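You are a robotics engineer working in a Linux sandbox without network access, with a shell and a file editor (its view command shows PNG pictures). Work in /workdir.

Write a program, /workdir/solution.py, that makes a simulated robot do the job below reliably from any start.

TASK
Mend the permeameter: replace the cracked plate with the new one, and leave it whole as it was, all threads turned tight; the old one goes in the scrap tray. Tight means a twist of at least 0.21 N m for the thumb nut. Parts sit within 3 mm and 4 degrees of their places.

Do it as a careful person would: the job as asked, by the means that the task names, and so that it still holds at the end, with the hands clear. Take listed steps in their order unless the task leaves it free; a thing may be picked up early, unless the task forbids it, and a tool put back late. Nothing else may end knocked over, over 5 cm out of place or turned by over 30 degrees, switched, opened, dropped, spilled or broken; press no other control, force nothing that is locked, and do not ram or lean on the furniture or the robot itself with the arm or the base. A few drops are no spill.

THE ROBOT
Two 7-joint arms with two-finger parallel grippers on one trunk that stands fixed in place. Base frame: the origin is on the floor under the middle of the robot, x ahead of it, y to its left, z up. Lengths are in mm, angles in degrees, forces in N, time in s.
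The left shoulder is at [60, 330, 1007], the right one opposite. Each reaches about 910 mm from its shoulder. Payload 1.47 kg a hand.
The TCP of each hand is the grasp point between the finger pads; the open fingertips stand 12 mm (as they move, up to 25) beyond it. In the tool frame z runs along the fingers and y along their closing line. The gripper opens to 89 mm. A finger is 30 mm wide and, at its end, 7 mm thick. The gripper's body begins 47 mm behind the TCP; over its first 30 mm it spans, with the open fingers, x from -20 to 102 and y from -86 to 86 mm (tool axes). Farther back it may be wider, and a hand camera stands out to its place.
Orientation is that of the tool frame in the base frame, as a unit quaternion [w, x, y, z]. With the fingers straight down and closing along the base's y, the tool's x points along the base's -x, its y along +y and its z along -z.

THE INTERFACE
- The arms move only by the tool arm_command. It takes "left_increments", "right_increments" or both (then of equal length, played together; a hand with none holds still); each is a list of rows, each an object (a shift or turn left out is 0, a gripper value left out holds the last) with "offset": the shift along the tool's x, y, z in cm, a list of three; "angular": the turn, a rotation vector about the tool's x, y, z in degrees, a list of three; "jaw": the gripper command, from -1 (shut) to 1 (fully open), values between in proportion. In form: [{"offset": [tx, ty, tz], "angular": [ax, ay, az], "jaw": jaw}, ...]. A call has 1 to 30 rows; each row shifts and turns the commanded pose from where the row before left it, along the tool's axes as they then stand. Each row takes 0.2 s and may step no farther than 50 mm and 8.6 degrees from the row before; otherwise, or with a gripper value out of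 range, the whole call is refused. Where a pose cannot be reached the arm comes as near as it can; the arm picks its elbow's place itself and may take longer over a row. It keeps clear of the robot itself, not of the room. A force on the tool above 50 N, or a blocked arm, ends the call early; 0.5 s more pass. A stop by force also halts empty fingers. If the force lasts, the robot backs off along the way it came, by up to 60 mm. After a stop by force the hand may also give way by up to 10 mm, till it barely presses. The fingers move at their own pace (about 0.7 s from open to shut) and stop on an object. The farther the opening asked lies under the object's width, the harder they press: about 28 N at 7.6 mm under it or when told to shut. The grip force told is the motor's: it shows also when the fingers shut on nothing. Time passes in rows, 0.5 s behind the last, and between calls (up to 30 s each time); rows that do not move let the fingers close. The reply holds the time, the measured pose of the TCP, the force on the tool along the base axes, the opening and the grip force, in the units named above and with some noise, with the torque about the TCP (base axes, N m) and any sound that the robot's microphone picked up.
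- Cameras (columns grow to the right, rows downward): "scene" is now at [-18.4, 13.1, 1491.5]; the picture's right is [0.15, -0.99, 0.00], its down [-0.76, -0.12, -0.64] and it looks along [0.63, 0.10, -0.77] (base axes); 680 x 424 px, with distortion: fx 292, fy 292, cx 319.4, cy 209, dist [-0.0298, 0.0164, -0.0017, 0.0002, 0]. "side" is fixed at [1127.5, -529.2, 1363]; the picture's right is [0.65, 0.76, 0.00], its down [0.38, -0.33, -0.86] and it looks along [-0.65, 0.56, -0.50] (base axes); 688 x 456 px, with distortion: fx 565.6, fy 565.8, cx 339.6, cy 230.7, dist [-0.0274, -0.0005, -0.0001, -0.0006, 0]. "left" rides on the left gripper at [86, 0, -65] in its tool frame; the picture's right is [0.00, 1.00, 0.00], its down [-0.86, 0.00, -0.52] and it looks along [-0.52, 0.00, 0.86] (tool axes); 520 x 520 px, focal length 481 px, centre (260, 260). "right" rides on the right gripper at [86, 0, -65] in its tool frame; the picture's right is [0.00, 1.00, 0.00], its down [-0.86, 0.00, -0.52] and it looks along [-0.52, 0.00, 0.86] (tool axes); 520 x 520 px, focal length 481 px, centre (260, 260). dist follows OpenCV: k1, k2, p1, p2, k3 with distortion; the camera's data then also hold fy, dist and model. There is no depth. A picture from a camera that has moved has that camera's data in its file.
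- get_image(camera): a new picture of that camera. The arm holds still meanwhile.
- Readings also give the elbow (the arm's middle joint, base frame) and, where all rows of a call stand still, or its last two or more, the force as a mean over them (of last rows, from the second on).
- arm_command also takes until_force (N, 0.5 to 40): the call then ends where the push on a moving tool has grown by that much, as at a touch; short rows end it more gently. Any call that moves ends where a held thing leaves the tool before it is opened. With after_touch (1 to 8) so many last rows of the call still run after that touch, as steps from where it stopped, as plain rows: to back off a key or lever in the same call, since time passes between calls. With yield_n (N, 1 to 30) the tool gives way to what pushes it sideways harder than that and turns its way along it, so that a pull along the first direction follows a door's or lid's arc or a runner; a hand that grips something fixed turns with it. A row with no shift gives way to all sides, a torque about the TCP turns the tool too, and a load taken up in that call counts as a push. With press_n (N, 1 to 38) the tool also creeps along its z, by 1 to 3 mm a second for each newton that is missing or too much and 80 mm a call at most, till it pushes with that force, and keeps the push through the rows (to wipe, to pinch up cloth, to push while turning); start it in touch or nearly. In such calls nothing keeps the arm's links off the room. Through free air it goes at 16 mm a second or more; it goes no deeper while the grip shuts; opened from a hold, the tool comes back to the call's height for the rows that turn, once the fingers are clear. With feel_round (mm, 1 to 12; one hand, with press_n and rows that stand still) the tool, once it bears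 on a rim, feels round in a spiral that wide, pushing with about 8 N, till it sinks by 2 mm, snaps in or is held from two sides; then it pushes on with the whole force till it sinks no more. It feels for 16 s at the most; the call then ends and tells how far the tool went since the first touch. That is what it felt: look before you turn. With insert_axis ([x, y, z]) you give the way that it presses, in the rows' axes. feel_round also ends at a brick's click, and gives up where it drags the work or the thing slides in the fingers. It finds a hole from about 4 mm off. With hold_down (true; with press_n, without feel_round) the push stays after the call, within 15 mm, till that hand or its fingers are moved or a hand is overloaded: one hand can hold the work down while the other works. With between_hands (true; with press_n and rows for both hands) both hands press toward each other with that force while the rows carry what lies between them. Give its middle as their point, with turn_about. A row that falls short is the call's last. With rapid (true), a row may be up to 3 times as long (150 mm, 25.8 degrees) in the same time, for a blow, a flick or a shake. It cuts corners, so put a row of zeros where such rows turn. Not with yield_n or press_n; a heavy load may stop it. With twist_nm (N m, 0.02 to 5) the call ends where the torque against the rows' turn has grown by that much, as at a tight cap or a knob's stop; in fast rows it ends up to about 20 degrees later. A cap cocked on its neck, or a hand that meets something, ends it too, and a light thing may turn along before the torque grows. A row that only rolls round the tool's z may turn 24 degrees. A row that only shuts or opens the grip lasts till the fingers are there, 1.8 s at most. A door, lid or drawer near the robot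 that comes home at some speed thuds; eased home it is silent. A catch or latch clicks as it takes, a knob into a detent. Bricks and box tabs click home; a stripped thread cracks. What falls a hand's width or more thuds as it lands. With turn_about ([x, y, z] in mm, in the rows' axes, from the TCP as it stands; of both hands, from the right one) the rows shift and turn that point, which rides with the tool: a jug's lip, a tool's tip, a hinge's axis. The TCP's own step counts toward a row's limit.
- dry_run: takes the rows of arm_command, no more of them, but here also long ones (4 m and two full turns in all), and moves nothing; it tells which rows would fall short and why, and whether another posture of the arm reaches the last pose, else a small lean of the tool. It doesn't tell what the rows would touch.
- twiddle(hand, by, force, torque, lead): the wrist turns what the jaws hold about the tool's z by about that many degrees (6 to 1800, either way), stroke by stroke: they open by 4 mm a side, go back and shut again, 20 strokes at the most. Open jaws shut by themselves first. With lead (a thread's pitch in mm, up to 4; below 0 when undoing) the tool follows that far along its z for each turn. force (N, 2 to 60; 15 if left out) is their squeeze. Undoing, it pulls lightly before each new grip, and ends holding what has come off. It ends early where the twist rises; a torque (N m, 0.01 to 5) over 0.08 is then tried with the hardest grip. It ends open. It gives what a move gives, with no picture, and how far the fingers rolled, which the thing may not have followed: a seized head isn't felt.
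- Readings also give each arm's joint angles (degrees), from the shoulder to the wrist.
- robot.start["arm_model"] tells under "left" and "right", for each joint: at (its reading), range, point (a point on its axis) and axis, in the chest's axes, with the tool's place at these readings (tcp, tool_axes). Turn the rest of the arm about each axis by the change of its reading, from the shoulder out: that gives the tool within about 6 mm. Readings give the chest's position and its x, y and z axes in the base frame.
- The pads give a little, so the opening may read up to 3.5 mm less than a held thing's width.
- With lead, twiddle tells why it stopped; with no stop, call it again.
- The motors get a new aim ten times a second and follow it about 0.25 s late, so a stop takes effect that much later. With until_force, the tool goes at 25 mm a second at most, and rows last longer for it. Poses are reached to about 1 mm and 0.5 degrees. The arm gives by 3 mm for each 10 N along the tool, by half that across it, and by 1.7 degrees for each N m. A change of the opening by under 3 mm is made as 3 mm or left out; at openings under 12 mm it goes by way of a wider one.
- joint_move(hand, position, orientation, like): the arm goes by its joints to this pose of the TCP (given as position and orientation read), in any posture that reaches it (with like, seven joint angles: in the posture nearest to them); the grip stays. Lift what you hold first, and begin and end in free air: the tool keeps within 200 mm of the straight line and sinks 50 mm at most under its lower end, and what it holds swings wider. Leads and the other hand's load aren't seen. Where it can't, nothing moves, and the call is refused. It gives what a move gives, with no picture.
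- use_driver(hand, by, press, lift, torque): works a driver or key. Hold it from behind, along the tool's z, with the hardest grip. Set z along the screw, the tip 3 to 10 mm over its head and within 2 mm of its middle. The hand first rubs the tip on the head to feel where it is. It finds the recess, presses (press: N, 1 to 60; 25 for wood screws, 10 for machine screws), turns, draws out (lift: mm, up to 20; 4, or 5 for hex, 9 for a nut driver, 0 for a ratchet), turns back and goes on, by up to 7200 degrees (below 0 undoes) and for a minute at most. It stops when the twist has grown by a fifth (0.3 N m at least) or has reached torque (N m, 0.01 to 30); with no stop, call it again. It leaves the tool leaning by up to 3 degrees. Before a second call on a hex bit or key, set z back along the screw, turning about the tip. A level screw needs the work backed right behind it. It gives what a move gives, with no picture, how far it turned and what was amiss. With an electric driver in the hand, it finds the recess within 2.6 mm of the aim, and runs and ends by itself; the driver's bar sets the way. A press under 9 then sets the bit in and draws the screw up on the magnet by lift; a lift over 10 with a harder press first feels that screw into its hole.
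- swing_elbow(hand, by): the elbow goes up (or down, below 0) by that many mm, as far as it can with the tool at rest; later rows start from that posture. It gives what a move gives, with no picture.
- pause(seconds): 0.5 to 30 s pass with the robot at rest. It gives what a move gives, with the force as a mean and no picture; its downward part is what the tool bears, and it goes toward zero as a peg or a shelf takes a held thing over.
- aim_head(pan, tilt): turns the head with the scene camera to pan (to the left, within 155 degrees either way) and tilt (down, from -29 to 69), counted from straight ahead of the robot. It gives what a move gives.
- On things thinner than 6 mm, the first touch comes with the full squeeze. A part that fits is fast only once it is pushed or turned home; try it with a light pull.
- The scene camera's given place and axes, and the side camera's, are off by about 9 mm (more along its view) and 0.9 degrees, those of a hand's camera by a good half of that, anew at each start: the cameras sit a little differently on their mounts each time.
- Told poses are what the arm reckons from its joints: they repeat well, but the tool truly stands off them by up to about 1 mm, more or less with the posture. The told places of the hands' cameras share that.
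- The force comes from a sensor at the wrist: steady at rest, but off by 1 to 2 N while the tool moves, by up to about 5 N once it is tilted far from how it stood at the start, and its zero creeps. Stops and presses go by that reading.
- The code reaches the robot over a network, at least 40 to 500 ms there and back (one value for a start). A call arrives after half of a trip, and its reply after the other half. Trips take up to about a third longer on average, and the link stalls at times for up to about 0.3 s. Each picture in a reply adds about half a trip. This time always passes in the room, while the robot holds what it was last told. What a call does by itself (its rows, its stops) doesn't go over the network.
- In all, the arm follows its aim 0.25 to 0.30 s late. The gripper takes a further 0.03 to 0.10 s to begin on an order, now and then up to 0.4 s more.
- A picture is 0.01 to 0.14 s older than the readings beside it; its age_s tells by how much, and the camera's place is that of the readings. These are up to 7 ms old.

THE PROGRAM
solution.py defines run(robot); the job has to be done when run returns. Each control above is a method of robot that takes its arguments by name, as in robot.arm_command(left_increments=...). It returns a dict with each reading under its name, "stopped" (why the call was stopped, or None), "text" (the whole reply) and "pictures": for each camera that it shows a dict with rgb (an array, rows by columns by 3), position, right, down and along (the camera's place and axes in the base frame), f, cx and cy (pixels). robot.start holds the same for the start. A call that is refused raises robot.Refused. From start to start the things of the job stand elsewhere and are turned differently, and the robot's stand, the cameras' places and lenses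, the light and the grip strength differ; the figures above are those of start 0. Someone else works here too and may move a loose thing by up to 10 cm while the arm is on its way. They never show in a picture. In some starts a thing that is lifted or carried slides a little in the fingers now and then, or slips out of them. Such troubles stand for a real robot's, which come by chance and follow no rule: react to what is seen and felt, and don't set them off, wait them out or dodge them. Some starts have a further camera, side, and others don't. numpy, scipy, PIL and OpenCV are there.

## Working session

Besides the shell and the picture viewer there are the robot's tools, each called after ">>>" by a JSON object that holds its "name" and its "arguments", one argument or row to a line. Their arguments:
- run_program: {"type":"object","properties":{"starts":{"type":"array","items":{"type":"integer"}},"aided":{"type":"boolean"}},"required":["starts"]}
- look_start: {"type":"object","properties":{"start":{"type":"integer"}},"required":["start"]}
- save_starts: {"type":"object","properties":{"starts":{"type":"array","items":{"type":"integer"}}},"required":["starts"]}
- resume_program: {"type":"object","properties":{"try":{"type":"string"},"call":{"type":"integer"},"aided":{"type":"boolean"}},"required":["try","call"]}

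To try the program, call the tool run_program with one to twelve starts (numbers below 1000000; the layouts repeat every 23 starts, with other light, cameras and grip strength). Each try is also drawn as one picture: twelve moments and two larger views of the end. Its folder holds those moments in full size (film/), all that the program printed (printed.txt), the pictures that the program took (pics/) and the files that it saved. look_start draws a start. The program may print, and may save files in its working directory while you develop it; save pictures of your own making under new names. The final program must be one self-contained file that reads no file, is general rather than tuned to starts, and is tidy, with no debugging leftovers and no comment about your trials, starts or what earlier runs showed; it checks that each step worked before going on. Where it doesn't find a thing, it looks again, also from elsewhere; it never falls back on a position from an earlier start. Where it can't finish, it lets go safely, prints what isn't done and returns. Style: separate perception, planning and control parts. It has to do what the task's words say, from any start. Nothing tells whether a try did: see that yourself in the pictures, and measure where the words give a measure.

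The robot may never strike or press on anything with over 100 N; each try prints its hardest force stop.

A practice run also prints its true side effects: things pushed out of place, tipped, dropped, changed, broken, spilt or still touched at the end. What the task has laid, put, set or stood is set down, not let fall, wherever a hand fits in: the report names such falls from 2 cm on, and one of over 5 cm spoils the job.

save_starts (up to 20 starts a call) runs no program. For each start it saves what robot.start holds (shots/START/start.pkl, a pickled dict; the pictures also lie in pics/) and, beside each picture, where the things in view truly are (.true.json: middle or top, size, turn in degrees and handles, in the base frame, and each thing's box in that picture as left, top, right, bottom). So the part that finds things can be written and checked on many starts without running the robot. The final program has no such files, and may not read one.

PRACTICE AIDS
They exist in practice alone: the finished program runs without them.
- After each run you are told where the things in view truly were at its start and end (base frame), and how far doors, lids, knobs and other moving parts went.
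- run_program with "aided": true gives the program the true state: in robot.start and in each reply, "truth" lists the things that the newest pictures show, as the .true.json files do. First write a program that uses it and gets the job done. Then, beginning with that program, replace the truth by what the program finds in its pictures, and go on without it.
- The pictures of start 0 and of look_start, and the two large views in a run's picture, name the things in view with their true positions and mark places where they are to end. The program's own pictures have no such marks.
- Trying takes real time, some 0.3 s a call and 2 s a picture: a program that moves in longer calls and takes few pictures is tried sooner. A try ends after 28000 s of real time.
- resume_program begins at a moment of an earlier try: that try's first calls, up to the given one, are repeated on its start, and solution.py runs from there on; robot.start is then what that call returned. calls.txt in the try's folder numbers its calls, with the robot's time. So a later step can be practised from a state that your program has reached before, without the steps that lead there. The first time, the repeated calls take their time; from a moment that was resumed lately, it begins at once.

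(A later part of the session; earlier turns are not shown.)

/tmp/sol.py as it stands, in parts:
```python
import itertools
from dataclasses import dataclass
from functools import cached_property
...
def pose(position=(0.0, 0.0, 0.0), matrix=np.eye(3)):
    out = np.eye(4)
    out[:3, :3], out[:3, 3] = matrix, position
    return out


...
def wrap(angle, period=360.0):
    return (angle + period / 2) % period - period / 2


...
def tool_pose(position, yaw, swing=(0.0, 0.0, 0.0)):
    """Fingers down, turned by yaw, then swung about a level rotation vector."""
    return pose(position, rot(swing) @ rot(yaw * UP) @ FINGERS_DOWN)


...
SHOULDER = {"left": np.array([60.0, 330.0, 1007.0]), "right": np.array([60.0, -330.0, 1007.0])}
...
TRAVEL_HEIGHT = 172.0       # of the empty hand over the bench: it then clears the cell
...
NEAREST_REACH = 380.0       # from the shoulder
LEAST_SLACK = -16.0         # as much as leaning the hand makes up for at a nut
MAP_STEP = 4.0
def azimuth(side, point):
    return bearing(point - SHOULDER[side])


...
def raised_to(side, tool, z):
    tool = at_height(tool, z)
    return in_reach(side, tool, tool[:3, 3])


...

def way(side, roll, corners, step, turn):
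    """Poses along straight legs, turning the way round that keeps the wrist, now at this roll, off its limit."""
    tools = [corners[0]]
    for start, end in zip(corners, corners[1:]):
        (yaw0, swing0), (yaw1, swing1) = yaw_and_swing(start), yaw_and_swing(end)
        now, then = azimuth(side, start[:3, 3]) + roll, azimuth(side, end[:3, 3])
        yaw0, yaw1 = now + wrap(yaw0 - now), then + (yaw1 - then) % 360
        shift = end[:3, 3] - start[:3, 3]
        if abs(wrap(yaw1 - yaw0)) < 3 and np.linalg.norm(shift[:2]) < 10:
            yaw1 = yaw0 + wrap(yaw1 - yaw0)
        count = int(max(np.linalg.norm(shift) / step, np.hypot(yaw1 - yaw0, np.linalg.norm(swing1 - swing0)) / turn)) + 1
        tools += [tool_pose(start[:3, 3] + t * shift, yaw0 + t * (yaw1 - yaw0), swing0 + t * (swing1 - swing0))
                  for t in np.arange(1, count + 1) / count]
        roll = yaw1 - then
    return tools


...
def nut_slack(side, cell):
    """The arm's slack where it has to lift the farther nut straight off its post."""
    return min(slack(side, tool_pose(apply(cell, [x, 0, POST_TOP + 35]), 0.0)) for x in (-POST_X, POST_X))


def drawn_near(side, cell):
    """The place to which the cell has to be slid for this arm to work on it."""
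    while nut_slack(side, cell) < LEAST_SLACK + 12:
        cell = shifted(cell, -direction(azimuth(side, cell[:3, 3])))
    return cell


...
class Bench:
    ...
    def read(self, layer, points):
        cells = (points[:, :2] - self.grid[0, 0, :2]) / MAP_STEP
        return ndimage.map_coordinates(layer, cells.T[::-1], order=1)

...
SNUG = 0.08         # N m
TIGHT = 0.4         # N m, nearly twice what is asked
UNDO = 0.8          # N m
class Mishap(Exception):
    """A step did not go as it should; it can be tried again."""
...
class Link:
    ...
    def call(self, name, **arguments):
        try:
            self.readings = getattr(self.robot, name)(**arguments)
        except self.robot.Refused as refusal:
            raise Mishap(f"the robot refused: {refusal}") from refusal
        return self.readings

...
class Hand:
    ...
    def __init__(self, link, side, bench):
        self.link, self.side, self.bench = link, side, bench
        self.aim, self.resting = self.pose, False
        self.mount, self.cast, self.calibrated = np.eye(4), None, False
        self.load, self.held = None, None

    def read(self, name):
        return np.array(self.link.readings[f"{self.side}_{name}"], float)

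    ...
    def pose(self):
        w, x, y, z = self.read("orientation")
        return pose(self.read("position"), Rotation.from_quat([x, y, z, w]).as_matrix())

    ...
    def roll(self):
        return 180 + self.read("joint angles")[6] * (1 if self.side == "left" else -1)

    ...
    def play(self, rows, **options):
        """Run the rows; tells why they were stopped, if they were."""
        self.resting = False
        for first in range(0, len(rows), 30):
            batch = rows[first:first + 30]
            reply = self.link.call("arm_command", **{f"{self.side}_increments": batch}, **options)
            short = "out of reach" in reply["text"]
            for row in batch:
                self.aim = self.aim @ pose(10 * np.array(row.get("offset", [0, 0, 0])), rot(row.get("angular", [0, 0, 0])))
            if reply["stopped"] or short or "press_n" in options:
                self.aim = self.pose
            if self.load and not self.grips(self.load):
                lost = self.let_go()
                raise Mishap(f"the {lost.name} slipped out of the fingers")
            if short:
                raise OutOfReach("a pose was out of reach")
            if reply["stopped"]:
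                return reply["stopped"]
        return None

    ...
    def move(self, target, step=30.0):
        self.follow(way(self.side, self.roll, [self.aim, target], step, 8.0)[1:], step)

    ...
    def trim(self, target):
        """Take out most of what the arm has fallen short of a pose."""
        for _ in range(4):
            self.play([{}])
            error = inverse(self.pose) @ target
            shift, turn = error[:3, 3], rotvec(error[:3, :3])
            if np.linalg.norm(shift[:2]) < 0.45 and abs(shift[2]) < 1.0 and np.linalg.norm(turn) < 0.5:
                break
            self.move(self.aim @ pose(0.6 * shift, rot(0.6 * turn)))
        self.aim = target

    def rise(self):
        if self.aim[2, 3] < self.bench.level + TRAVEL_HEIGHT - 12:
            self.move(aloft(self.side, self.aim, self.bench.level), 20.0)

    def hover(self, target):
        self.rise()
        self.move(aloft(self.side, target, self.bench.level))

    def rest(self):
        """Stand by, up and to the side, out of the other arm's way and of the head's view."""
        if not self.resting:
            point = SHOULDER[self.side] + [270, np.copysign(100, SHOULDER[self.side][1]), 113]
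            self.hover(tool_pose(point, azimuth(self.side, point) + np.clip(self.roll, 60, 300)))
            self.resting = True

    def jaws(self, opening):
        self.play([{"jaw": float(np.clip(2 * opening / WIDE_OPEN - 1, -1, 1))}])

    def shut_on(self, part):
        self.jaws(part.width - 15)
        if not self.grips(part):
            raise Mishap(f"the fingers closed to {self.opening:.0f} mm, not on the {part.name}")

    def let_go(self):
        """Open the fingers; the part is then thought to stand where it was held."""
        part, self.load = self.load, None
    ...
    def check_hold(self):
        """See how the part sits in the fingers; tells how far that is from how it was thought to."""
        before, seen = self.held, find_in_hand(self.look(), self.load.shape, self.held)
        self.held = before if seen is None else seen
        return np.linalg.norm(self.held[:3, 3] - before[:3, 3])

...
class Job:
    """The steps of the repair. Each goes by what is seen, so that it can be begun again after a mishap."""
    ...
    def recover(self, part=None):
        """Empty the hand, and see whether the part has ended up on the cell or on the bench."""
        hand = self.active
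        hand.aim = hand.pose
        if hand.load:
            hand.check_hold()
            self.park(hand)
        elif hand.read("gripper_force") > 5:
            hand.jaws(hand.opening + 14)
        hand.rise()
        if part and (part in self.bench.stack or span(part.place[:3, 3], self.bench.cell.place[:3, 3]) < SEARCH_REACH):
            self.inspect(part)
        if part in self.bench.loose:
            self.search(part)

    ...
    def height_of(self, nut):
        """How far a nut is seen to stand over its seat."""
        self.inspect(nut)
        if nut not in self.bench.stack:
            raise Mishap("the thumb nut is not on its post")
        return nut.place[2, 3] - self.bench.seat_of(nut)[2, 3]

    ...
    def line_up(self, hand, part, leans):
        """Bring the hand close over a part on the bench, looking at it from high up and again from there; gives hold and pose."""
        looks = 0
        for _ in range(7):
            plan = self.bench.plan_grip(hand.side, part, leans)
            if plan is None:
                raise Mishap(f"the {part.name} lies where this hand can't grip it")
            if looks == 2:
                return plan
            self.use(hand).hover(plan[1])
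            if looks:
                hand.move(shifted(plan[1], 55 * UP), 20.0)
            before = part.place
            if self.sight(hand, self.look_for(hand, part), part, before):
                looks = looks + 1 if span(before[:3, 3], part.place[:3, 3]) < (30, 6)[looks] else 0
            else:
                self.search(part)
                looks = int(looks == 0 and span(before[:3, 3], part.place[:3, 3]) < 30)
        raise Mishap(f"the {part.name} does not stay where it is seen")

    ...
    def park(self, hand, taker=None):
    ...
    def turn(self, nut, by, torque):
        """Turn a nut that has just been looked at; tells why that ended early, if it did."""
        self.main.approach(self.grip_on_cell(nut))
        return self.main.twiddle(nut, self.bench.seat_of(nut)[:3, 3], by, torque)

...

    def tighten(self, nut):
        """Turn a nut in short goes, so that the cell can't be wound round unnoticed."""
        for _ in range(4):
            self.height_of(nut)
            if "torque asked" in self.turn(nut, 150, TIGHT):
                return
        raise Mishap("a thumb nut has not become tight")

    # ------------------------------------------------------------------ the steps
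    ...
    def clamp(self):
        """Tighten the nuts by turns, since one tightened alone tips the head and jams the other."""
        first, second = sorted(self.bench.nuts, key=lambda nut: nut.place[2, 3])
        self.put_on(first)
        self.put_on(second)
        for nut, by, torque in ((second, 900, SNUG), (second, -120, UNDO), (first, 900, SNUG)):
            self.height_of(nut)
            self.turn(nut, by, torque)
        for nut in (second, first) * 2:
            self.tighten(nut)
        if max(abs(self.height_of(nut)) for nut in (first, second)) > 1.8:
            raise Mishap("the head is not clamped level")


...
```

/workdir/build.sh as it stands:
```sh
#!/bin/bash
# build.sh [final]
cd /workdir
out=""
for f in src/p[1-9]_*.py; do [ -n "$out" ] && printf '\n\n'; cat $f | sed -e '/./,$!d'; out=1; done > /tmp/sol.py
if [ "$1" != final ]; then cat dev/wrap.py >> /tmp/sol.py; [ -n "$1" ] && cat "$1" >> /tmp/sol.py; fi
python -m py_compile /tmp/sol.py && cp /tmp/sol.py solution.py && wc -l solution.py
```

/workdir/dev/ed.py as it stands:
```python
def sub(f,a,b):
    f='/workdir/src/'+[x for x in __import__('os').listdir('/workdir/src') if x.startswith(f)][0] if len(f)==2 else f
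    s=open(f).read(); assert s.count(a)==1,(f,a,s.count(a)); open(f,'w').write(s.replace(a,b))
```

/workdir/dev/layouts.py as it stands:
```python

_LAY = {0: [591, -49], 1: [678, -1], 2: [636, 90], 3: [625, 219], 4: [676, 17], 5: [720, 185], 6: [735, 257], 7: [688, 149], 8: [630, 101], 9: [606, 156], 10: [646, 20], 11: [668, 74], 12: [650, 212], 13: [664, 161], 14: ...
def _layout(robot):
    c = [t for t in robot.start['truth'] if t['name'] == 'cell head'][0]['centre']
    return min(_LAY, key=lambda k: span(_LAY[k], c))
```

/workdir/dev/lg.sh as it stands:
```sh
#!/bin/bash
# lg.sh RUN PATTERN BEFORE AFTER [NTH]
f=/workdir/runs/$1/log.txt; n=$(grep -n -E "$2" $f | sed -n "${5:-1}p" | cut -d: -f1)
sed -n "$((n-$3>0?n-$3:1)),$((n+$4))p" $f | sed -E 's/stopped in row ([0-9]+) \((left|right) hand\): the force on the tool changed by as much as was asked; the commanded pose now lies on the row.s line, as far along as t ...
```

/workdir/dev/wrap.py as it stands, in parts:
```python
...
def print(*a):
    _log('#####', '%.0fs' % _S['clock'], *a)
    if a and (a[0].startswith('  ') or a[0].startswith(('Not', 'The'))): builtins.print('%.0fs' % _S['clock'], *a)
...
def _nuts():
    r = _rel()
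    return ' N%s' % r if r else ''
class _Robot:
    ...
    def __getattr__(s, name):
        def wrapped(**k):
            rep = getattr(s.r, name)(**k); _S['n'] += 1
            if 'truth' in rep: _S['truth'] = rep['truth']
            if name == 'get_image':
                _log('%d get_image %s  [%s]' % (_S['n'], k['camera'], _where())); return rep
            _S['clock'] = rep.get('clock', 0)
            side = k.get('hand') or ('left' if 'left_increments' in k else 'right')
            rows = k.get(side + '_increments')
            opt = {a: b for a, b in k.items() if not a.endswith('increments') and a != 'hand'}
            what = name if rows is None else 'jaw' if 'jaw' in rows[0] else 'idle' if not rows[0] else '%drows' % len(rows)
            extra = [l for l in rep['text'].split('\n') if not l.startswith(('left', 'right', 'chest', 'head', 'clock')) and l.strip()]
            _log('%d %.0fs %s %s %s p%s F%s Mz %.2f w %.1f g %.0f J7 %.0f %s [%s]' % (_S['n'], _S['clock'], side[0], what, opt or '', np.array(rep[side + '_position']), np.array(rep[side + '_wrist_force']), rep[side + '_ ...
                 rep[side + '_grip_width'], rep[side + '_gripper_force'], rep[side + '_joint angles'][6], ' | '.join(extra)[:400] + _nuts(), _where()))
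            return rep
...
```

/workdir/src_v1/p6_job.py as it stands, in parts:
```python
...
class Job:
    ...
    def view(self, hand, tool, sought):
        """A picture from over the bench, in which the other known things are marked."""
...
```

```bash
cd /workdir && python - <<'EOF'
exec(open('/workdir/dev/ed.py').read())
sub('p4','LEAST_SLACK = -16.0 ','LEAST_SLACK = -14.0 ')
sub('p4','    while nut_slack(side, cell) < LEAST_SLACK + 12:','    while nut_slack(side, cell) < 3:')
sub('p4','''def way(side, roll, corners, step, turn):''','''def rest_pose(side, roll):
    """Up and to the side, out of the other arm's way and of the head's view."""
    point = SHOULDER[side] + [270, np.copysign(100, SHOULDER[side][1]), 113]
    return tool_pose(point, azimuth(side, point) + np.clip(roll, 60, 300))


def way(side, roll, corners, step, turn):''')
sub('p5','''        """Stand by, up and to the side, out of the other arm's way and of the head's view."""
        if not self.resting:
            point = SHOULDER[self.side] + [270, np.copysign(100, SHOULDER[self.side][1]), 113]
            self.hover(tool_pose(point, azimuth(self.side, point) + np.clip(self.roll, 60, 300)))
            self.resting = True
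''','''        if not self.resting:
            self.hover(rest_pose(self.side, self.roll))
            self.resting = True

    def unwind(self):
        """An arm that has fallen short may have run into a joint's limit: lift it, and give it back its first posture."""
        self.aim = self.pose
        with suppress(OutOfReach):
            self.move(raised_to(self.side, self.aim, max(self.aim[2, 3], self.bench.level + TRAVEL_HEIGHT + 120)), 20.0)
        if self.pose[2, 3] > self.bench.level + TRAVEL_HEIGHT + 60:
            tool = rest_pose(self.side, 180)
            self.link.call("joint_move", hand=self.side, position=tool[:3, 3].tolist(), like=self.posture,
                           orientation=np.roll(Rotation.from_matrix(tool[:3, :3]).as_quat(), 1).tolist())
        self.aim, self.strained = self.pose, False
''')
sub('p5','''        self.aim, self.resting = self.pose, False
''','''        self.aim, self.resting, self.strained = self.pose, False, False
        self.posture = [*self.read("joint angles")[:6].tolist(), 0.0]
''')
sub('p5','''            if short:
                raise''','''            if short:
                self.strained = True
                raise''')
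sub('p1','from dataclasses import','from contextlib import suppress\nfrom dataclasses import')
sub('p6','''        hand = self.active
        hand.aim = hand.pose
        if hand.load:
            hand.check_hold()
            self.park(hand)
        elif hand.read("gripper_force") > 5:
            hand.jaws(hand.opening + 14)
        hand.rise()
''','''        hand = self.active
        hand.aim = hand.pose
        if not hand.load and hand.read("gripper_force") > 5:
            hand.jaws(hand.opening + 14)
        for arm in self.hands.values():
            if arm.strained:
                arm.unwind()
        if hand.load:
            hand.check_hold()
            self.park(hand)
        hand.rise()
''')
sub('p6','''    def tighten(self, nut):
        """Turn a nut in short goes, so that the cell can't be wound round unnoticed."""
        for _ in range(4):
            self.height_of(nut)
            if "torque asked" in self.turn(nut, 150, TIGHT):
                return
        raise Mishap("a thumb nut has not become tight")
''','''    def tighten(self, nut, torque):
        """Turn a nut till a fresh grip no longer moves it. Hard turns are kept short, or they might wind the cell round."""
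        for _ in range(6):
            self.height_of(nut)
            if "torque asked" in self.turn(nut, 150 if torque > SNUG else 900, torque) and self.link.readings["fingers rolled"] < 60:
                return
        raise Mishap("a thumb nut has not become tight")
''')
sub('p6','''        for nut, by, torque in ((second, 900, SNUG), (second, -120, UNDO), (first, 900, SNUG)):
            self.height_of(nut)
            self.turn(nut, by, torque)
        for nut in (second, first) * 2:
            self.tighten(nut)
''','''        self.tighten(second, SNUG)
        self.height_of(second)
        self.turn(second, -120, UNDO)
        self.tighten(first, SNUG)
        for nut in (second, first) * 2:
            self.tighten(nut, TIGHT)
''')
sub('p6','''        for _ in range(4):
            excess''','''        for _ in range(7):
            excess''')
s=open('dev/wrap.py').read()
s=s.replace("""' | '.join(extra)[:400] + _nuts()""","""' | '.join(extra)[:400] + _nuts() + (' JOINTS %s %s' % (rep[side + '_joint angles'], rep['text'][-300:].replace('\\n', ' ')) if 'out of reach' in rep['text'] or name == 'joint_move' else '')""")
open('dev/wrap.py','w').write(s)
EOF
grep -n "out of reach\|JOINTS" dev/wrap.py | cut -c1-120
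cat dev/layouts.py > dev/e17.py; cat >> dev/e17.py <<'EOF'
_survey = Job.survey
def _s(job):
    _survey(job)
    if _layout(job.link.robot) in (2, 10):
        job.main.unwind(); builtins.print('unwound', job.main.read('joint angles'), job.main.posture)
Job.survey = _s
EOF
./build.sh dev/e17.py
```

```text
41:                 rep[side + '_grip_width'], rep[side + '_gripper_force'], rep[side + '_joint angles'][6], ' | '.join(
1720 solution.py
```

>>> {"name": "run_program", "arguments": {
  "starts": [24,25,26,27,28,29,30,31,32,33,38,18],
  "aided": true
}}

```text
start 24: the program ran to its end; ended at 1571 s after 493 calls; force stops 0; side effects: none; picture: runs/026_start24/film.png
truly, at the start (base frame, mm): cell base middle [685.0, -8.0, 795.0], turned -47.0 degrees; new plate middle [589.0, -243.0, 744.0], turned -162.0 degrees; brass soil ring middle [678.0, -1.0, 791.0], turned -47.0 degrees; cell head middle [678.0, -1.0, 832.0], turned -47.0 degrees; thumb nut middle [644.0, 36.0, 841.0], turned -47.0 degrees; thumb nut middle [712.0, -37.0, 841.0], turned -47.0 degrees; cracked plate middle [678.0, -1.0, 766.0], turned -47.0 degrees; scrap top [760.0, -270.0, 744.0], turned -90.0 degrees
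truly, at the end (base frame, mm): cell base middle [683.0, -10.0, 795.0], turned -49.0 degrees; new plate middle [677.0, -2.0, 766.0], turned 140.0 degrees; brass soil ring middle [677.0, -2.0, 791.0], turned 74.0 degrees; cell head middle [677.0, -3.0, 832.0], turned -49.0 degrees; thumb nut middle [644.0, 35.0, 841.0], turned 136.0 degrees; thumb nut middle [710.0, -40.0, 841.0], turned 72.0 degrees; cracked plate middle [759.0, -271.0, 748.0], turned 11.0 degrees; scrap top [760.0, -270.0, 744.0], turned -90.0 degrees
1570s The permeameter is mended.
calls 493 sim 1570.4 real 2170

start 25: the program ran to its end; ended at 1688 s after 541 calls; force stops 0; side effects: none; picture: runs/026_start25/film.png
truly, at the start (base frame, mm): cell base middle [636.0, 80.0, 795.0], turned -91.0 degrees; new plate middle [547.0, -64.0, 744.0], turned -99.0 degrees; brass soil ring middle [636.0, 90.0, 791.0], turned -91.0 degrees; cell head middle [636.0, 90.0, 832.0], turned -91.0 degrees; thumb nut middle [637.0, 140.0, 841.0], turned -91.0 degrees; thumb nut middle [635.0, 40.0, 841.0], turned -91.0 degrees; cracked plate middle [636.0, 90.0, 766.0], turned -91.0 degrees; scrap top [760.0, -170.0, 744.0], turned -90.0 degrees
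truly, at the end (base frame, mm): cell base middle [635.0, 80.0, 795.0], turned -91.0 degrees; new plate middle [635.0, 91.0, 766.0], turned -151.0 degrees; brass soil ring middle [636.0, 91.0, 791.0], turned -111.0 degrees; cell head middle [635.0, 90.0, 832.0], turned -91.0 degrees; thumb nut middle [636.0, 140.0, 841.0], turned 55.0 degrees; thumb nut middle [634.0, 40.0, 841.0], turned 59.0 degrees; cracked plate middle [760.0, -170.0, 748.0], turned -65.0 degrees; scrap top [760.0, -170.0, 744.0], turned -90.0 degrees
unwound [ 44.5 -51.2 -35.2 121.2 -27.2 102.6  34.3] [85.0, -35.3, -48.2, 118.0, -25.6, 87.5, 0.0]
502s   a pose was out of reach
1687s The permeameter is mended.
calls 541 sim 1687.3 real 2279

start 26: the program ran to its end; ended at 1621 s after 548 calls; force stops 0; side effects: none; picture: runs/026_start26/film.png
truly, at the start (base frame, mm): cell base middle [618.0, 212.0, 795.0], turned -137.0 degrees; new plate middle [754.0, -89.0, 744.0], turned 98.0 degrees; brass soil ring middle [625.0, 219.0, 791.0], turned -137.0 degrees; cell head middle [625.0, 219.0, 832.0], turned -137.0 degrees; thumb nut middle [661.0, 254.0, 841.0], turned -137.0 degrees; thumb nut middle [589.0, 185.0, 841.0], turned -137.0 degrees; cracked plate middle [625.0, 219.0, 766.0], turned -137.0 degrees; scrap top [582.0, -129.0, 744.0], turned 98.0 degrees; scrap tray middle [582.0, -129.0, 754.0], turned 98.0 degrees
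truly, at the end (base frame, mm): cell base middle [617.0, 213.0, 795.0], turned -137.0 degrees; new plate middle [625.0, 220.0, 766.0], turned 178.0 degrees; brass soil ring middle [625.0, 220.0, 791.0], turned -56.0 degrees; cell head middle [625.0, 221.0, 832.0], turned -137.0 degrees; thumb nut middle [661.0, 254.0, 841.0], turned -130.0 degrees; thumb nut middle [588.0, 186.0, 841.0], turned 156.0 degrees; cracked plate middle [582.0, -129.0, 748.0], turned 139.0 degrees; scrap top [582.0, -129.0, 744.0], turned 98.0 degrees
1621s The permeameter is mended.
calls 548 sim 1620.8 real 2234

start 27: the program ran to its end; ended at 1609 s after 584 calls; force stops 0; side effects: none; picture: runs/026_start27/film.png
truly, at the start (base frame, mm): cell base middle [670.0, 10.0, 795.0], turned -129.0 degrees; new plate middle [818.0, 59.0, 744.0], turned -9.0 degrees; brass soil ring middle [676.0, 17.0, 791.0], turned -129.0 degrees; cell head middle [676.0, 17.0, 832.0], turned -129.0 degrees; thumb nut middle [707.0, 56.0, 841.0], turned -129.0 degrees; thumb nut middle [645.0, -22.0, 841.0], turned -129.0 degrees; cracked plate middle [676.0, 17.0, 766.0], turned -129.0 degrees; scrap top [656.0, -240.0, 744.0], turned 10.0 degrees
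truly, at the end (base frame, mm): cell base middle [670.0, 10.0, 795.0], turned -129.0 degrees; new plate middle [676.0, 18.0, 766.0], turned 82.0 degrees; brass soil ring middle [677.0, 18.0, 791.0], turned -109.0 degrees; cell head middle [676.0, 18.0, 832.0], turned -129.0 degrees; thumb nut middle [708.0, 56.0, 841.0], turned 128.0 degrees; thumb nut middle [644.0, -21.0, 841.0], turned -173.0 degrees; cracked plate middle [657.0, -244.0, 748.0], turned 149.0 degrees; scrap top [656.0, -240.0, 744.0], turned 10.0 degrees
1609s The permeameter is mended.
calls 584 sim 1609.4 real 2206

start 28: the program ran to its end; ended at 1717 s after 612 calls; force stops 0; side effects: none; picture: runs/026_start28/film.png
truly, at the start (base frame, mm): cell base middle [713.0, 177.0, 795.0], turned -132.0 degrees; new plate middle [663.0, -119.0, 744.0], turned 47.0 degrees; brass soil ring middle [720.0, 185.0, 791.0], turned -132.0 degrees; cell head middle [720.0, 185.0, 832.0], turned -132.0 degrees; thumb nut middle [754.0, 221.0, 841.0], turned -132.0 degrees; thumb nut middle [686.0, 148.0, 841.0], turned -132.0 degrees; cracked plate middle [720.0, 185.0, 766.0], turned -132.0 degrees; scrap top [810.0, -170.0, 744.0], turned -90.0 degrees; scrap tray middle [810.0, -170.0, 754.0], turned -90.0 degrees
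truly, at the end (base frame, mm): cell base middle [712.0, 179.0, 795.0], turned -135.0 degrees; new plate middle [720.0, 186.0, 766.0], turned 124.0 degrees; brass soil ring middle [719.0, 186.0, 791.0], turned 105.0 degrees; cell head middle [720.0, 186.0, 832.0], turned -134.0 degrees; thumb nut middle [755.0, 221.0, 841.0], turned 123.0 degrees; thumb nut middle [684.0, 150.0, 841.0], turned 44.0 degrees; cracked plate middle [813.0, -173.0, 748.0], turned 135.0 degrees; scrap top [810.0, -170.0, 744.0], turned -90.0 degrees
765s   the fingers closed to 39 mm, not on the new plate
1163s   the thumb nut slipped out of the fingers
1717s The permeameter is mended.
calls 612 sim 1716.8 real 2226

start 29: the program ran to its end; ended at 1808 s after 557 calls; force stops 0; side effects: none; picture: runs/026_start29/film.png
truly, at the start (base frame, mm): cell base middle [725.0, 253.0, 795.0], turned -160.0 degrees; new plate middle [552.0, 149.0, 744.0], turned -99.0 degrees; brass soil ring middle [735.0, 257.0, 791.0], turned -160.0 degrees; cell head middle [735.0, 257.0, 832.0], turned -160.0 degrees; thumb nut middle [781.0, 274.0, 841.0], turned -160.0 degrees; thumb nut middle [688.0, 239.0, 841.0], turned -160.0 degrees; cracked plate middle [735.0, 257.0, 766.0], turned -160.0 degrees; scrap top [706.0, -50.0, 744.0], turned -167.0 degrees
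truly, at the end (base frame, mm): cell base middle [725.0, 258.0, 795.0], turned -163.0 degrees; new plate middle [735.0, 260.0, 766.0], turned -61.0 degrees; brass soil ring middle [735.0, 261.0, 791.0], turned -103.0 degrees; cell head middle [736.0, 261.0, 832.0], turned -163.0 degrees; thumb nut middle [783.0, 276.0, 841.0], turned -65.0 degrees; thumb nut middle [687.0, 247.0, 841.0], turned -179.0 degrees; cracked plate middle [704.0, -50.0, 748.0], turned 130.0 degrees; scrap top [706.0, -50.0, 744.0], turned -167.0 degrees
1808s The permeameter is mended.
calls 557 sim 1807.5 real 2450

start 30: the program ran to its end; ended at 1634 s after 535 calls; force stops 0; side effects: none; picture: runs/026_start30/film.png
truly, at the start (base frame, mm): cell base middle [682.0, 142.0, 795.0], turned -133.0 degrees; new plate middle [794.0, -112.0, 744.0], turned -57.0 degrees; brass soil ring middle [688.0, 149.0, 791.0], turned -133.0 degrees; cell head middle [688.0, 149.0, 832.0], turned -133.0 degrees; thumb nut middle [723.0, 185.0, 841.0], turned -133.0 degrees; thumb nut middle [654.0, 113.0, 841.0], turned -133.0 degrees; cracked plate middle [689.0, 149.0, 766.0], turned -133.0 degrees; scrap top [585.0, -223.0, 744.0], turned 60.0 degrees; scrap tray middle [585.0, -223.0, 754.0], turned 60.0 degrees
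truly, at the end (base frame, mm): cell base middle [681.0, 142.0, 795.0], turned -133.0 degrees; new plate middle [688.0, 150.0, 766.0], turned 32.0 degrees; brass soil ring middle [689.0, 150.0, 791.0], turned -74.0 degrees; cell head middle [689.0, 150.0, 832.0], turned -134.0 degrees; thumb nut middle [723.0, 186.0, 841.0], turned 141.0 degrees; thumb nut middle [654.0, 113.0, 841.0], turned -177.0 degrees; cracked plate middle [583.0, -234.0, 748.0], turned 135.0 degrees; scrap top [585.0, -223.0, 744.0], turned 60.0 degrees
1634s The permeameter is mended.
calls 535 sim 1634.3 real 2248

start 31: the program ran to its end; ended at 1583 s after 576 calls; force stops 0; side effects: none; picture: runs/026_start31/film.png
truly, at the start (base frame, mm): cell base middle [632.0, 91.0, 795.0], turned -80.0 degrees; new plate middle [764.0, 87.0, 744.0], turned 149.0 degrees; brass soil ring middle [630.0, 101.0, 791.0], turned -80.0 degrees; cell head middle [630.0, 101.0, 832.0], turned -80.0 degrees; thumb nut middle [621.0, 150.0, 841.0], turned -80.0 degrees; thumb nut middle [639.0, 52.0, 841.0], turned -80.0 degrees; cracked plate middle [630.0, 101.0, 766.0], turned -80.0 degrees; scrap top [760.0, -170.0, 744.0], turned -90.0 degrees
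truly, at the end (base frame, mm): cell base middle [621.0, 89.0, 795.0], turned -92.0 degrees; new plate middle [621.0, 99.0, 766.0], turned 75.0 degrees; brass soil ring middle [621.0, 100.0, 791.0], turned -73.0 degrees; cell head middle [621.0, 99.0, 832.0], turned -92.0 degrees; thumb nut middle [623.0, 149.0, 841.0], turned 48.0 degrees; thumb nut middle [619.0, 49.0, 841.0], turned 5.0 degrees; cracked plate middle [759.0, -168.0, 748.0], turned -76.0 degrees; scrap top [760.0, -170.0, 744.0], turned -90.0 degrees
1583s The permeameter is mended.
calls 576 sim 1582.8 real 2190

start 32: the program ran to its end; ended at 1682 s after 537 calls; force stops 0; side effects: none; picture: runs/026_start32/film.png
truly, at the start (base frame, mm): cell base middle [601.0, 147.0, 795.0], turned -124.0 degrees; new plate middle [763.0, 97.0, 744.0], turned -19.0 degrees; brass soil ring middle [606.0, 156.0, 791.0], turned -124.0 degrees; cell head middle [606.0, 156.0, 832.0], turned -124.0 degrees; thumb nut middle [634.0, 197.0, 841.0], turned -124.0 degrees; thumb nut middle [579.0, 114.0, 841.0], turned -124.0 degrees; cracked plate middle [606.0, 156.0, 766.0], turned -124.0 degrees; scrap top [670.0, -63.0, 744.0], turned 93.0 degrees; scrap tray middle [670.0, -63.0, 754.0], turned 93.0 degrees
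truly, at the end (base frame, mm): cell base middle [600.0, 148.0, 795.0], turned -124.0 degrees; new plate middle [606.0, 156.0, 766.0], turned 52.0 degrees; brass soil ring middle [606.0, 156.0, 791.0], turned -64.0 degrees; cell head middle [606.0, 157.0, 832.0], turned -124.0 degrees; thumb nut middle [634.0, 198.0, 841.0], turned -104.0 degrees; thumb nut middle [578.0, 115.0, 841.0], turned -136.0 degrees; cracked plate middle [669.0, -63.0, 748.0], turned 148.0 degrees; scrap top [670.0, -63.0, 744.0], turned 93.0 degrees
752s   the fingers closed to 38 mm, not on the new plate
1682s The permeameter is mended.
calls 537 sim 1682.3 real 2269

start 33: the program ran to its end; ended at 1807 s after 609 calls; force stops 0; side effects: none; picture: runs/026_start33/film.png
truly, at the start (base frame, mm): cell base middle [649.0, 10.0, 795.0], turned -75.0 degrees; new plate middle [770.0, -28.0, 744.0], turned 103.0 degrees; brass soil ring middle [646.0, 19.0, 791.0], turned -75.0 degrees; cell head middle [646.0, 19.0, 832.0], turned -75.0 degrees; thumb nut middle [633.0, 68.0, 841.0], turned -75.0 degrees; thumb nut middle [659.0, -29.0, 841.0], turned -75.0 degrees; cracked plate middle [646.0, 19.0, 766.0], turned -75.0 degrees; scrap top [760.0, -270.0, 744.0], turned -90.0 degrees
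truly, at the end (base frame, mm): cell base middle [648.0, 10.0, 795.0], turned -75.0 degrees; new plate middle [647.0, 20.0, 766.0], turned 71.0 degrees; brass soil ring middle [647.0, 19.0, 791.0], turned -72.0 degrees; cell head middle [647.0, 19.0, 832.0], turned -75.0 degrees; thumb nut middle [633.0, 68.0, 841.0], turned 68.0 degrees; thumb nut middle [659.0, -29.0, 841.0], turned 26.0 degrees; cracked plate middle [761.0, -269.0, 748.0], turned -53.0 degrees; scrap top [760.0, -270.0, 744.0], turned -90.0 degrees
unwound [ 26.7 -43.1 -28.  122.2 -18.9  97.   23.4] [51.2, -17.4, -13.2, 106.9, -4.0, 90.0, 0.0]
998s   something is in the hand's way
1807s The permeameter is mended.
calls 609 sim 1807.3 real 2400

start 38: the program ran to its end; ended at 1646 s after 623 calls; force stops 0; side effects: none; picture: runs/026_start38/film.png
truly, at the start (base frame, mm): cell base middle [668.0, 200.0, 795.0], turned -111.0 degrees; new plate middle [727.0, -4.0, 744.0], turned 6.0 degrees; brass soil ring middle [671.0, 209.0, 791.0], turned -111.0 degrees; cell head middle [671.0, 209.0, 832.0], turned -111.0 degrees; thumb nut middle [689.0, 256.0, 841.0], turned -111.0 degrees; thumb nut middle [653.0, 162.0, 841.0], turned -111.0 degrees; cracked plate middle [671.0, 209.0, 766.0], turned -111.0 degrees; scrap top [760.0, -170.0, 744.0], turned -90.0 degrees; scrap tray middle [760.0, -170.0, 754.0], turned -90.0 degrees
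truly, at the end (base frame, mm): cell base middle [667.0, 200.0, 795.0], turned -111.0 degrees; new plate middle [671.0, 209.0, 766.0], turned 50.0 degrees; brass soil ring middle [671.0, 208.0, 791.0], turned -112.0 degrees; cell head middle [671.0, 208.0, 832.0], turned -112.0 degrees; thumb nut middle [689.0, 256.0, 841.0], turned -136.0 degrees; thumb nut middle [653.0, 162.0, 841.0], turned -150.0 degrees; cracked plate middle [761.0, -170.0, 748.0], turned 89.0 degrees; scrap top [760.0, -170.0, 744.0], turned -90.0 degrees
694s   there was nothing to be felt below
824s   the fingers closed to 39 mm, not on the new plate
1646s The permeameter is mended.
calls 623 sim 1646.5 real 2287

start 18: the program ran to its end; ended at 1659 s after 545 calls; force stops 0; side effects: none; picture: runs/026_start18/film.png
truly, at the start (base frame, mm): cell base middle [736.0, 130.0, 795.0], turned -103.0 degrees; new plate middle [534.0, -154.0, 744.0], turned -50.0 degrees; brass soil ring middle [739.0, 140.0, 791.0], turned -103.0 degrees; cell head middle [738.0, 140.0, 832.0], turned -103.0 degrees; thumb nut middle [750.0, 188.0, 841.0], turned -103.0 degrees; thumb nut middle [727.0, 91.0, 841.0], turned -103.0 degrees; cracked plate middle [739.0, 140.0, 766.0], turned -103.0 degrees; scrap top [698.0, -149.0, 744.0], turned 29.0 degrees
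truly, at the end (base frame, mm): cell base middle [736.0, 130.0, 795.0], turned -103.0 degrees; new plate middle [739.0, 140.0, 766.0], turned -108.0 degrees; brass soil ring middle [739.0, 140.0, 791.0], turned -83.0 degrees; cell head middle [739.0, 139.0, 832.0], turned -103.0 degrees; thumb nut middle [750.0, 188.0, 841.0], turned 50.0 degrees; thumb nut middle [727.0, 91.0, 841.0], turned 35.0 degrees; cracked plate middle [699.0, -150.0, 748.0], turned -106.0 degrees; scrap top [698.0, -149.0, 744.0], turned 29.0 degrees
1659s The permeameter is mended.
calls 545 sim 1658.7 real 2257
```

```bash
cd /workdir; cp -r src src_v5; python dev/gap.py $(cd runs; ls -d 026_*) | cut -c1-330
```

```text
026_start18 (319,293) T0.08:339 (318,291) T0.08:0 (318,288) T0.8:-120 (318,48) T0.08:319 (-10,48) T0.08:1 (-12,48) T0.4:72 (-12,-14) T0.4:1 (-12,-19) T0.4:1 (334,-19) T0.4:17 (334,-20) T0.4:0 (333,-20)
026_start24 (232,-16) T0.08:376 (232,301) T0.08:2 (232,298) T0.8:-120 (232,58) T0.08:212 (-15,58) T0.08:2 (-17,58) T0.4:92 (-17,328) T0.4:1 (-17,328) T0.4:10 (339,328) T0.4:0 (339,328) T0.4:16 (339,328)
026_start25 (43,300) T0.08:436 (308,300) T0.08:2 (304,300) T0.8:-120 (63,300) T0.08:317 (64,331) T0.08:1 (65,329) T0.4:63 (329,329) T0.4:1 (327,329) T0.4:2 (327,332) T0.4:10 (325,332) T0.4:1 (325,330)
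026_start26 (33,67) T0.08:499 (34,283) T0.08:1 (34,279) T0.8:-120 (34,39) T0.08:358 (-13,39) T0.08:0 (-14,39) T0.4:150 (-14,318) T0.4:0 (-14,317) T0.4:1 (-14,317) T0.4:0 (-14,316) T0.4:0 (-14,317)
026_start27 (285,224) T0.08:320 (302,223) T0.08:0 (300,224) T0.8:-120 (60,224) T0.08:203 (60,-19) T0.08:1 (60,339) T0.4:132 (326,339) T0.4:58 (325,339) T0.4:17 (326,339) T0.4:36 (324,339) T0.4:17 (324,337)
026_start28 (47,313) T0.08:453 (290,313) T0.08:1 (289,313) T0.8:-120 (49,314) T0.08:299 (49,0) T0.08:1 (49,1) T0.4:103 (324,1) T0.4:31 (321,1) T0.4:21 (321,-2) T0.4:35 (320,-2) T0.4:20 (321,0)
026_start29 (208,287) T0.8:-251 (102,287) T0.08:331 (102,267) T0.08:2 (102,264) T0.8:-120 (102,25) T0.08:440 (-3,25) T0.08:1 (-5,25) T0.4:63 (-5,335) T0.4:30 (-5,328) T0.4:1 (-10,328) T0.4:36 (-10,324) T0.4:10 (-15,324)
026_start30 (326,52) T0.08:472 (326,284) T0.08:0 (326,282) T0.8:-120 (326,42) T0.08:333 (-11,42) T0.08:1 (-13,42) T0.4:40 (-12,339) T0.4:10 (-17,339) T0.4:17 (-17,338) T0.4:16 (-19,337)
026_start31 (286,8) T0.08:429 (287,274) T0.08:1 (287,267) T0.8:-120 (287,28) T0.08:249 (-1,27) T0.08:1 (1,27) T0.4:62 (1,305) T0.4:9 (1,301) T0.4:16 (0,302) T0.4:10 (0,298) T0.4:10 (-1,298)
026_start32 (50,9) T0.08:457 (290,9) T0.08:2 (285,9) T0.8:-120 (45,9) T0.08:374 (45,-18) T0.08:1 (46,-20) T0.4:83 (321,-20) T0.4:1 (321,339) T0.4:58 (320,334) T0.4:1 (320,334) T0.4:29 (320,331)
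026_start33 (310,30) T0.08:446 (310,298) T0.08:1 (310,296) T0.8:-120 (310,56) T0.08:326 (337,57) T0.08:1 (334,57) T0.4:79 (334,335) T0.4:1 (334,332) T0.4:10 (330,332) T0.4:9 (330,329) T0.4:0 (329,329)
026_start38 (60,100) T0.08:499 (272,100) T0.08:2 (266,100) T0.8:-120 (26,100) T0.08:466 (26,-9) T0.08:1 (26,-7) T0.4:30 (336,-7) T0.4:10 (336,-15) T0.4:0 (335,-15) T0.4:1 (335,-17)
```

```bash
cd /workdir && for s in 28 32 38; do echo == $s; W=210 dev/lg.sh 026_start$s "closed to" 26 0 | grep -v -E "find_cell"; done
```

```text
== 28
 find #192: cracked plate at [ 812.2 -172. 743.2] yaw -168.0 tilt 0.0 sup 0.94/32 pur 1.00 ERR [-0.8 1. ] z -0.8 
##### 727s put on the new plate
193 732s r 20rows p[ 330.7 -428.7 1121.7] F[ 0.7 -0.1 -0.5] Mz 0.01 w 66.7 g 0 J7 -3 [follow<move<hover<rest]
194 737s l 17rows p[719.5 183.6 911.3] F[ 0.8 0.5 -0.2] Mz 0.00 w 66.7 g 0 J7 70 [follow<move<hover<over_seat]
195 739s l jaw p[719.6 183.6 910.4] F[ 0.9 0.5 -0.2] Mz 0.00 w 66.7 g 0 J7 70 [jaws<over_seat<put_on]
198 744s l 17rows p[ 331.4 432.1 1119.9] F[ 0.8 0.6 -0.3] Mz 0.01 w 66.7 g 0 J7 60 [follow<move<hover<rest]
199 745s r jaw p[ 331.3 -428.3 1122.3] F[ 0.8 -0.2 -0.4] Mz 0.01 w 66.7 g 0 J7 -3 [jaws<pick<fetch<put_on]
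200 750s r 17rows p[ 676. -120.1 911.7] F[ 0.8 0.1 -0.3] Mz 0.01 w 66.7 g 0 J7 15 [follow<move<hover<line_up]
 find #202: new plate at [ 661.9 -118.3 739.2] yaw 0.0 tilt 0.0 sup 0.97/70 pur 1.00 ERR [-1.1 0.7] z -0.8 
203 753s r 1rows p[ 662.3 -117.6 910.6] F[ 0.8 -0.2 -0.5] Mz 0.01 w 66.7 g 0 J7 16 [follow<move<hover<line_up]
204 755s r 5rows p[ 662.5 -118.3 817.2] F[1.1 0. 0. ] Mz 0.01 w 66.7 g 0 J7 18 [follow<move<line_up<pick]
 find #206: new plate at [ 662.3 -118.3 739.2] yaw 0.0 tilt 0.0 sup 1.00/127 pur 1.00 ERR [-0.7 0.7] z -0.8 
207 760s r 14rows u5.0 p[ 662.6 -117.7 763.6] F[ 0.9 -0.1 -0.2] Mz 0.01 w 66.7 g 0 J7 20 [feel<approach<touch_down<grasp]
208 762s r 11rows u3.5 p[ 662.7 -118.1 759.5] F[ 0.6 -0.5 0.2] Mz 0.02 w 66.7 g 0 J7 20 TOUCH 8 [feel<touch_down<grasp<pick]
210 764s r 1rows p[ 662.3 -118.2 762.8] F[ 1. -0.2 -0.4] Mz 0.01 w 66.7 g 0 J7 19 [follow<move<grasp<pick]
211 765s r jaw p[ 662.5 -117.5 764.4] F[0.5 0.7 2.1] Mz 0.02 w 39.3 g 0 J7 19 [jaws<shut_on<grasp<pick]
##### 765s the fingers closed to 39 mm, not on the new plate
== 32
177 711s l 4rows p[763.6 96.7 776. ] F[ 0. 0.2 -0.6] Mz 0.01 w 54.1 g 27 J7 0 [follow<move<pick<fetch]
 find_in_hand #179: new plate at [763.9 96.9 752. ] yaw 161.7 tilt 0.0 sup 0.88/168 pur 0.99 ERR [ 0.9 -0.1] z -0.0 held [-2.4 -0.3 24.2] change [ 0.2 -0.3 -0.3]
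180 720s l 26rows p[758.9 355.9 797.5] F[-0.2 -0.1 -0.5] Mz 0.01 w 54.1 g 28 J7 -2 [follow<carry<park<fetch]
181 722s l 6rows u5.0 p[759.4 355.4 773.8] F[-0.3 0. -0.5] Mz 0.01 w 54.1 g 28 J7 -2 [feel<approach<touch_down<put_down]
182 726s l 23rows u3.5 p[759.3 355.8 764.9] F[0. 0. 0.5] Mz 0.00 w 54.1 g 28 J7 -2 TOUCH 14 [feel<touch_down<put_down<park]
184 728s l jaw p[759.3 355.8 764.8] F[-0.4 -0.2 0.1] Mz 0.00 w 66.3 g 0 J7 -2 [jaws<let_go<put_down<park]
185 730s l 3rows p[758.6 355.8 784.4] F[-0.2 -0.2 0. ] Mz 0.01 w 66.3 g 0 J7 -2 [follow<move<put_down<park]
186 732s l 7rows p[759.8 355.3 911.2] F[-0.4 0.1 -0.2] Mz 0.00 w 66.3 g 0 J7 -1 [follow<move<rise<put_down]
187 734s l jaw p[759.4 355. 910.3] F[-0.4 -0.2 0.1] Mz 0.00 w 66.3 g 0 J7 -1 [jaws<pick<fetch<put_on]
188 735s l 1rows p[759.4 355.1 910.7] F[ 0. -0.1 0.4] Mz 0.00 w 66.3 g 0 J7 -0 [follow<move<hover<line_up]
 find #190: new plate at [758.6 355.9 739. ] yaw -178.2 tilt 0.0 sup 0.86/64 pur 1.00 ERR [-0.4 -0.1] z -1.0 
191 738s l 1rows p[759.3 355.1 910.6] F[-0.3 -0.1 -0.1] Mz 0.00 w 66.3 g 0 J7 -0 [follow<move<hover<line_up]
192 740s l 5rows p[759. 355.4 817.1] F[-0.4 0.1 0.1] Mz 0.01 w 66.3 g 0 J7 -0 [follow<move<line_up<pick]
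 find #194: new plate at [759.1 355.9 739.4] yaw -178.2 tilt 0.0 sup 1.00/127 pur 1.00 ERR [ 0.1 -0.1] z -0.6 
195 746s l 14rows u5.0 p[758.8 355.3 763.3] F[-0.4 0. 0.1] Mz 0.01 w 66.3 g 0 J7 -0 [feel<approach<touch_down<grasp]
196 748s l 11rows u3.5 p[759.1 355.6 759.6] F[-0.5 -0.1 0.6] Mz 0.01 w 66.3 g 0 J7 -1 TOUCH 8 [feel<touch_down<grasp<pick]
198 750s l 1rows p[758.2 355.6 762.6] F[-0.4 0. -0.2] Mz 0.01 w 66.3 g 0 J7 -1 [follow<move<grasp<pick]
199 752s l jaw p[758.5 355.5 764.3] F[ 0.2 -0.3 2.4] Mz 0.00 w 38.3 g 0 J7 -1 [jaws<shut_on<grasp<pick]
##### 752s the fingers closed to 38 mm, not on the new plate
== 38
250 790s l 4rows p[728.1 -2.9 777.2] F[-0.2 -0.4 -1. ] Mz 0.00 w 53.2 g 28 J7 13 [follow<move<pick<fetch]
 find_in_hand #252: new plate at [728.4 -3.7 752.7] yaw 153.6 tilt 0.0 sup 0.88/160 pur 1.00 ERR [1.4 0.3] z 0.7 held [-2.8 0.4 24.3] change [ 0.7 0.4 -0.5]
253 797s l 19rows p[575. 89.7 797.9] F[-0.4 -0.3 -0.8] Mz 0.00 w 53.2 g 28 J7 -35 [follow<carry<park<fetch]
254 799s l 7rows u5.0 p[575.2 89.8 774. ] F[-0.5 -0.1 -0.2] Mz 0.02 w 53.2 g 28 J7 -34 [feel<approach<touch_down<put_down]
255 802s l 23rows u3.5 p[575.8 89. 765.1] F[-0.3 0.2 0.7] Mz 0.00 w 53.2 g 28 J7 -33 TOUCH 13 [feel<touch_down<put_down<park]
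257 804s l jaw p[575.8 89. 765.1] F[-0.7 -0.2 -0.1] Mz 0.01 w 66.8 g 0 J7 -34 [jaws<let_go<put_down<park]
258 805s l 3rows p[574.9 89.7 785.4] F[-0.5 -0.3 -0.3] Mz 0.00 w 66.8 g 0 J7 -34 [follow<move<put_down<park]
259 807s l 7rows p[575.4 89.7 911.1] F[-0.3 0. -0.4] Mz 0.00 w 66.8 g 0 J7 -39 [follow<move<rise<put_down]
260 808s l jaw p[575.3 89.4 910.6] F[-0.5 -0.2 -0.1] Mz 0.01 w 66.8 g 0 J7 -39 [jaws<pick<fetch<put_on]
261 811s l 11rows p[575.3 89.7 910.2] F[-0.1 0.3 -0.3] Mz -0.01 w 66.8 g 0 J7 36 [follow<move<hover<line_up]
 find #263: new plate at [575.4 89.2 739.2] yaw 95.2 tilt 0.0 sup 0.77/64 pur 1.00 ERR [0.4 0.2] z -0.8 
264 813s l 1rows p[575.3 89.3 910.7] F[ 0. -0.1 -0.2] Mz -0.01 w 66.8 g 0 J7 36 [follow<move<hover<line_up]
265 814s l 5rows p[575.1 89.5 816.2] F[-0.3 -0.4 -0.1] Mz -0.01 w 66.8 g 0 J7 40 [follow<move<line_up<pick]
 find #267: new plate at [575.7 88.9 739.6] yaw 95.2 tilt 0.0 sup 0.97/125 pur 1.00 ERR [ 0.7 -0.1] z -0.4 
268 819s l 14rows u5.0 p[574.5 89.9 763.4] F[ 0.2 -0.1 0. ] Mz 0.00 w 66.8 g 0 J7 43 [feel<approach<touch_down<grasp]
269 822s l 19rows u3.5 p[574.9 90. 760. ] F[-0.2 -0.4 0.6] Mz 0.00 w 67.2 g 0 J7 43 TOUCH 12 [feel<touch_down<grasp<pick]
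271 824s l 1rows p[575.8 89.2 762.8] F[ 0. -0.2 -0.1] Mz 0.00 w 66.8 g 0 J7 44 [follow<move<grasp<pick]
272 824s l jaw p[575.5 87.4 764.7] F[-0.6 -1.5 2.3] Mz 0.00 w 39.2 g 1 J7 44 [jaws<shut_on<grasp<pick]
##### 824s the fingers closed to 39 mm, not on the new plate
```

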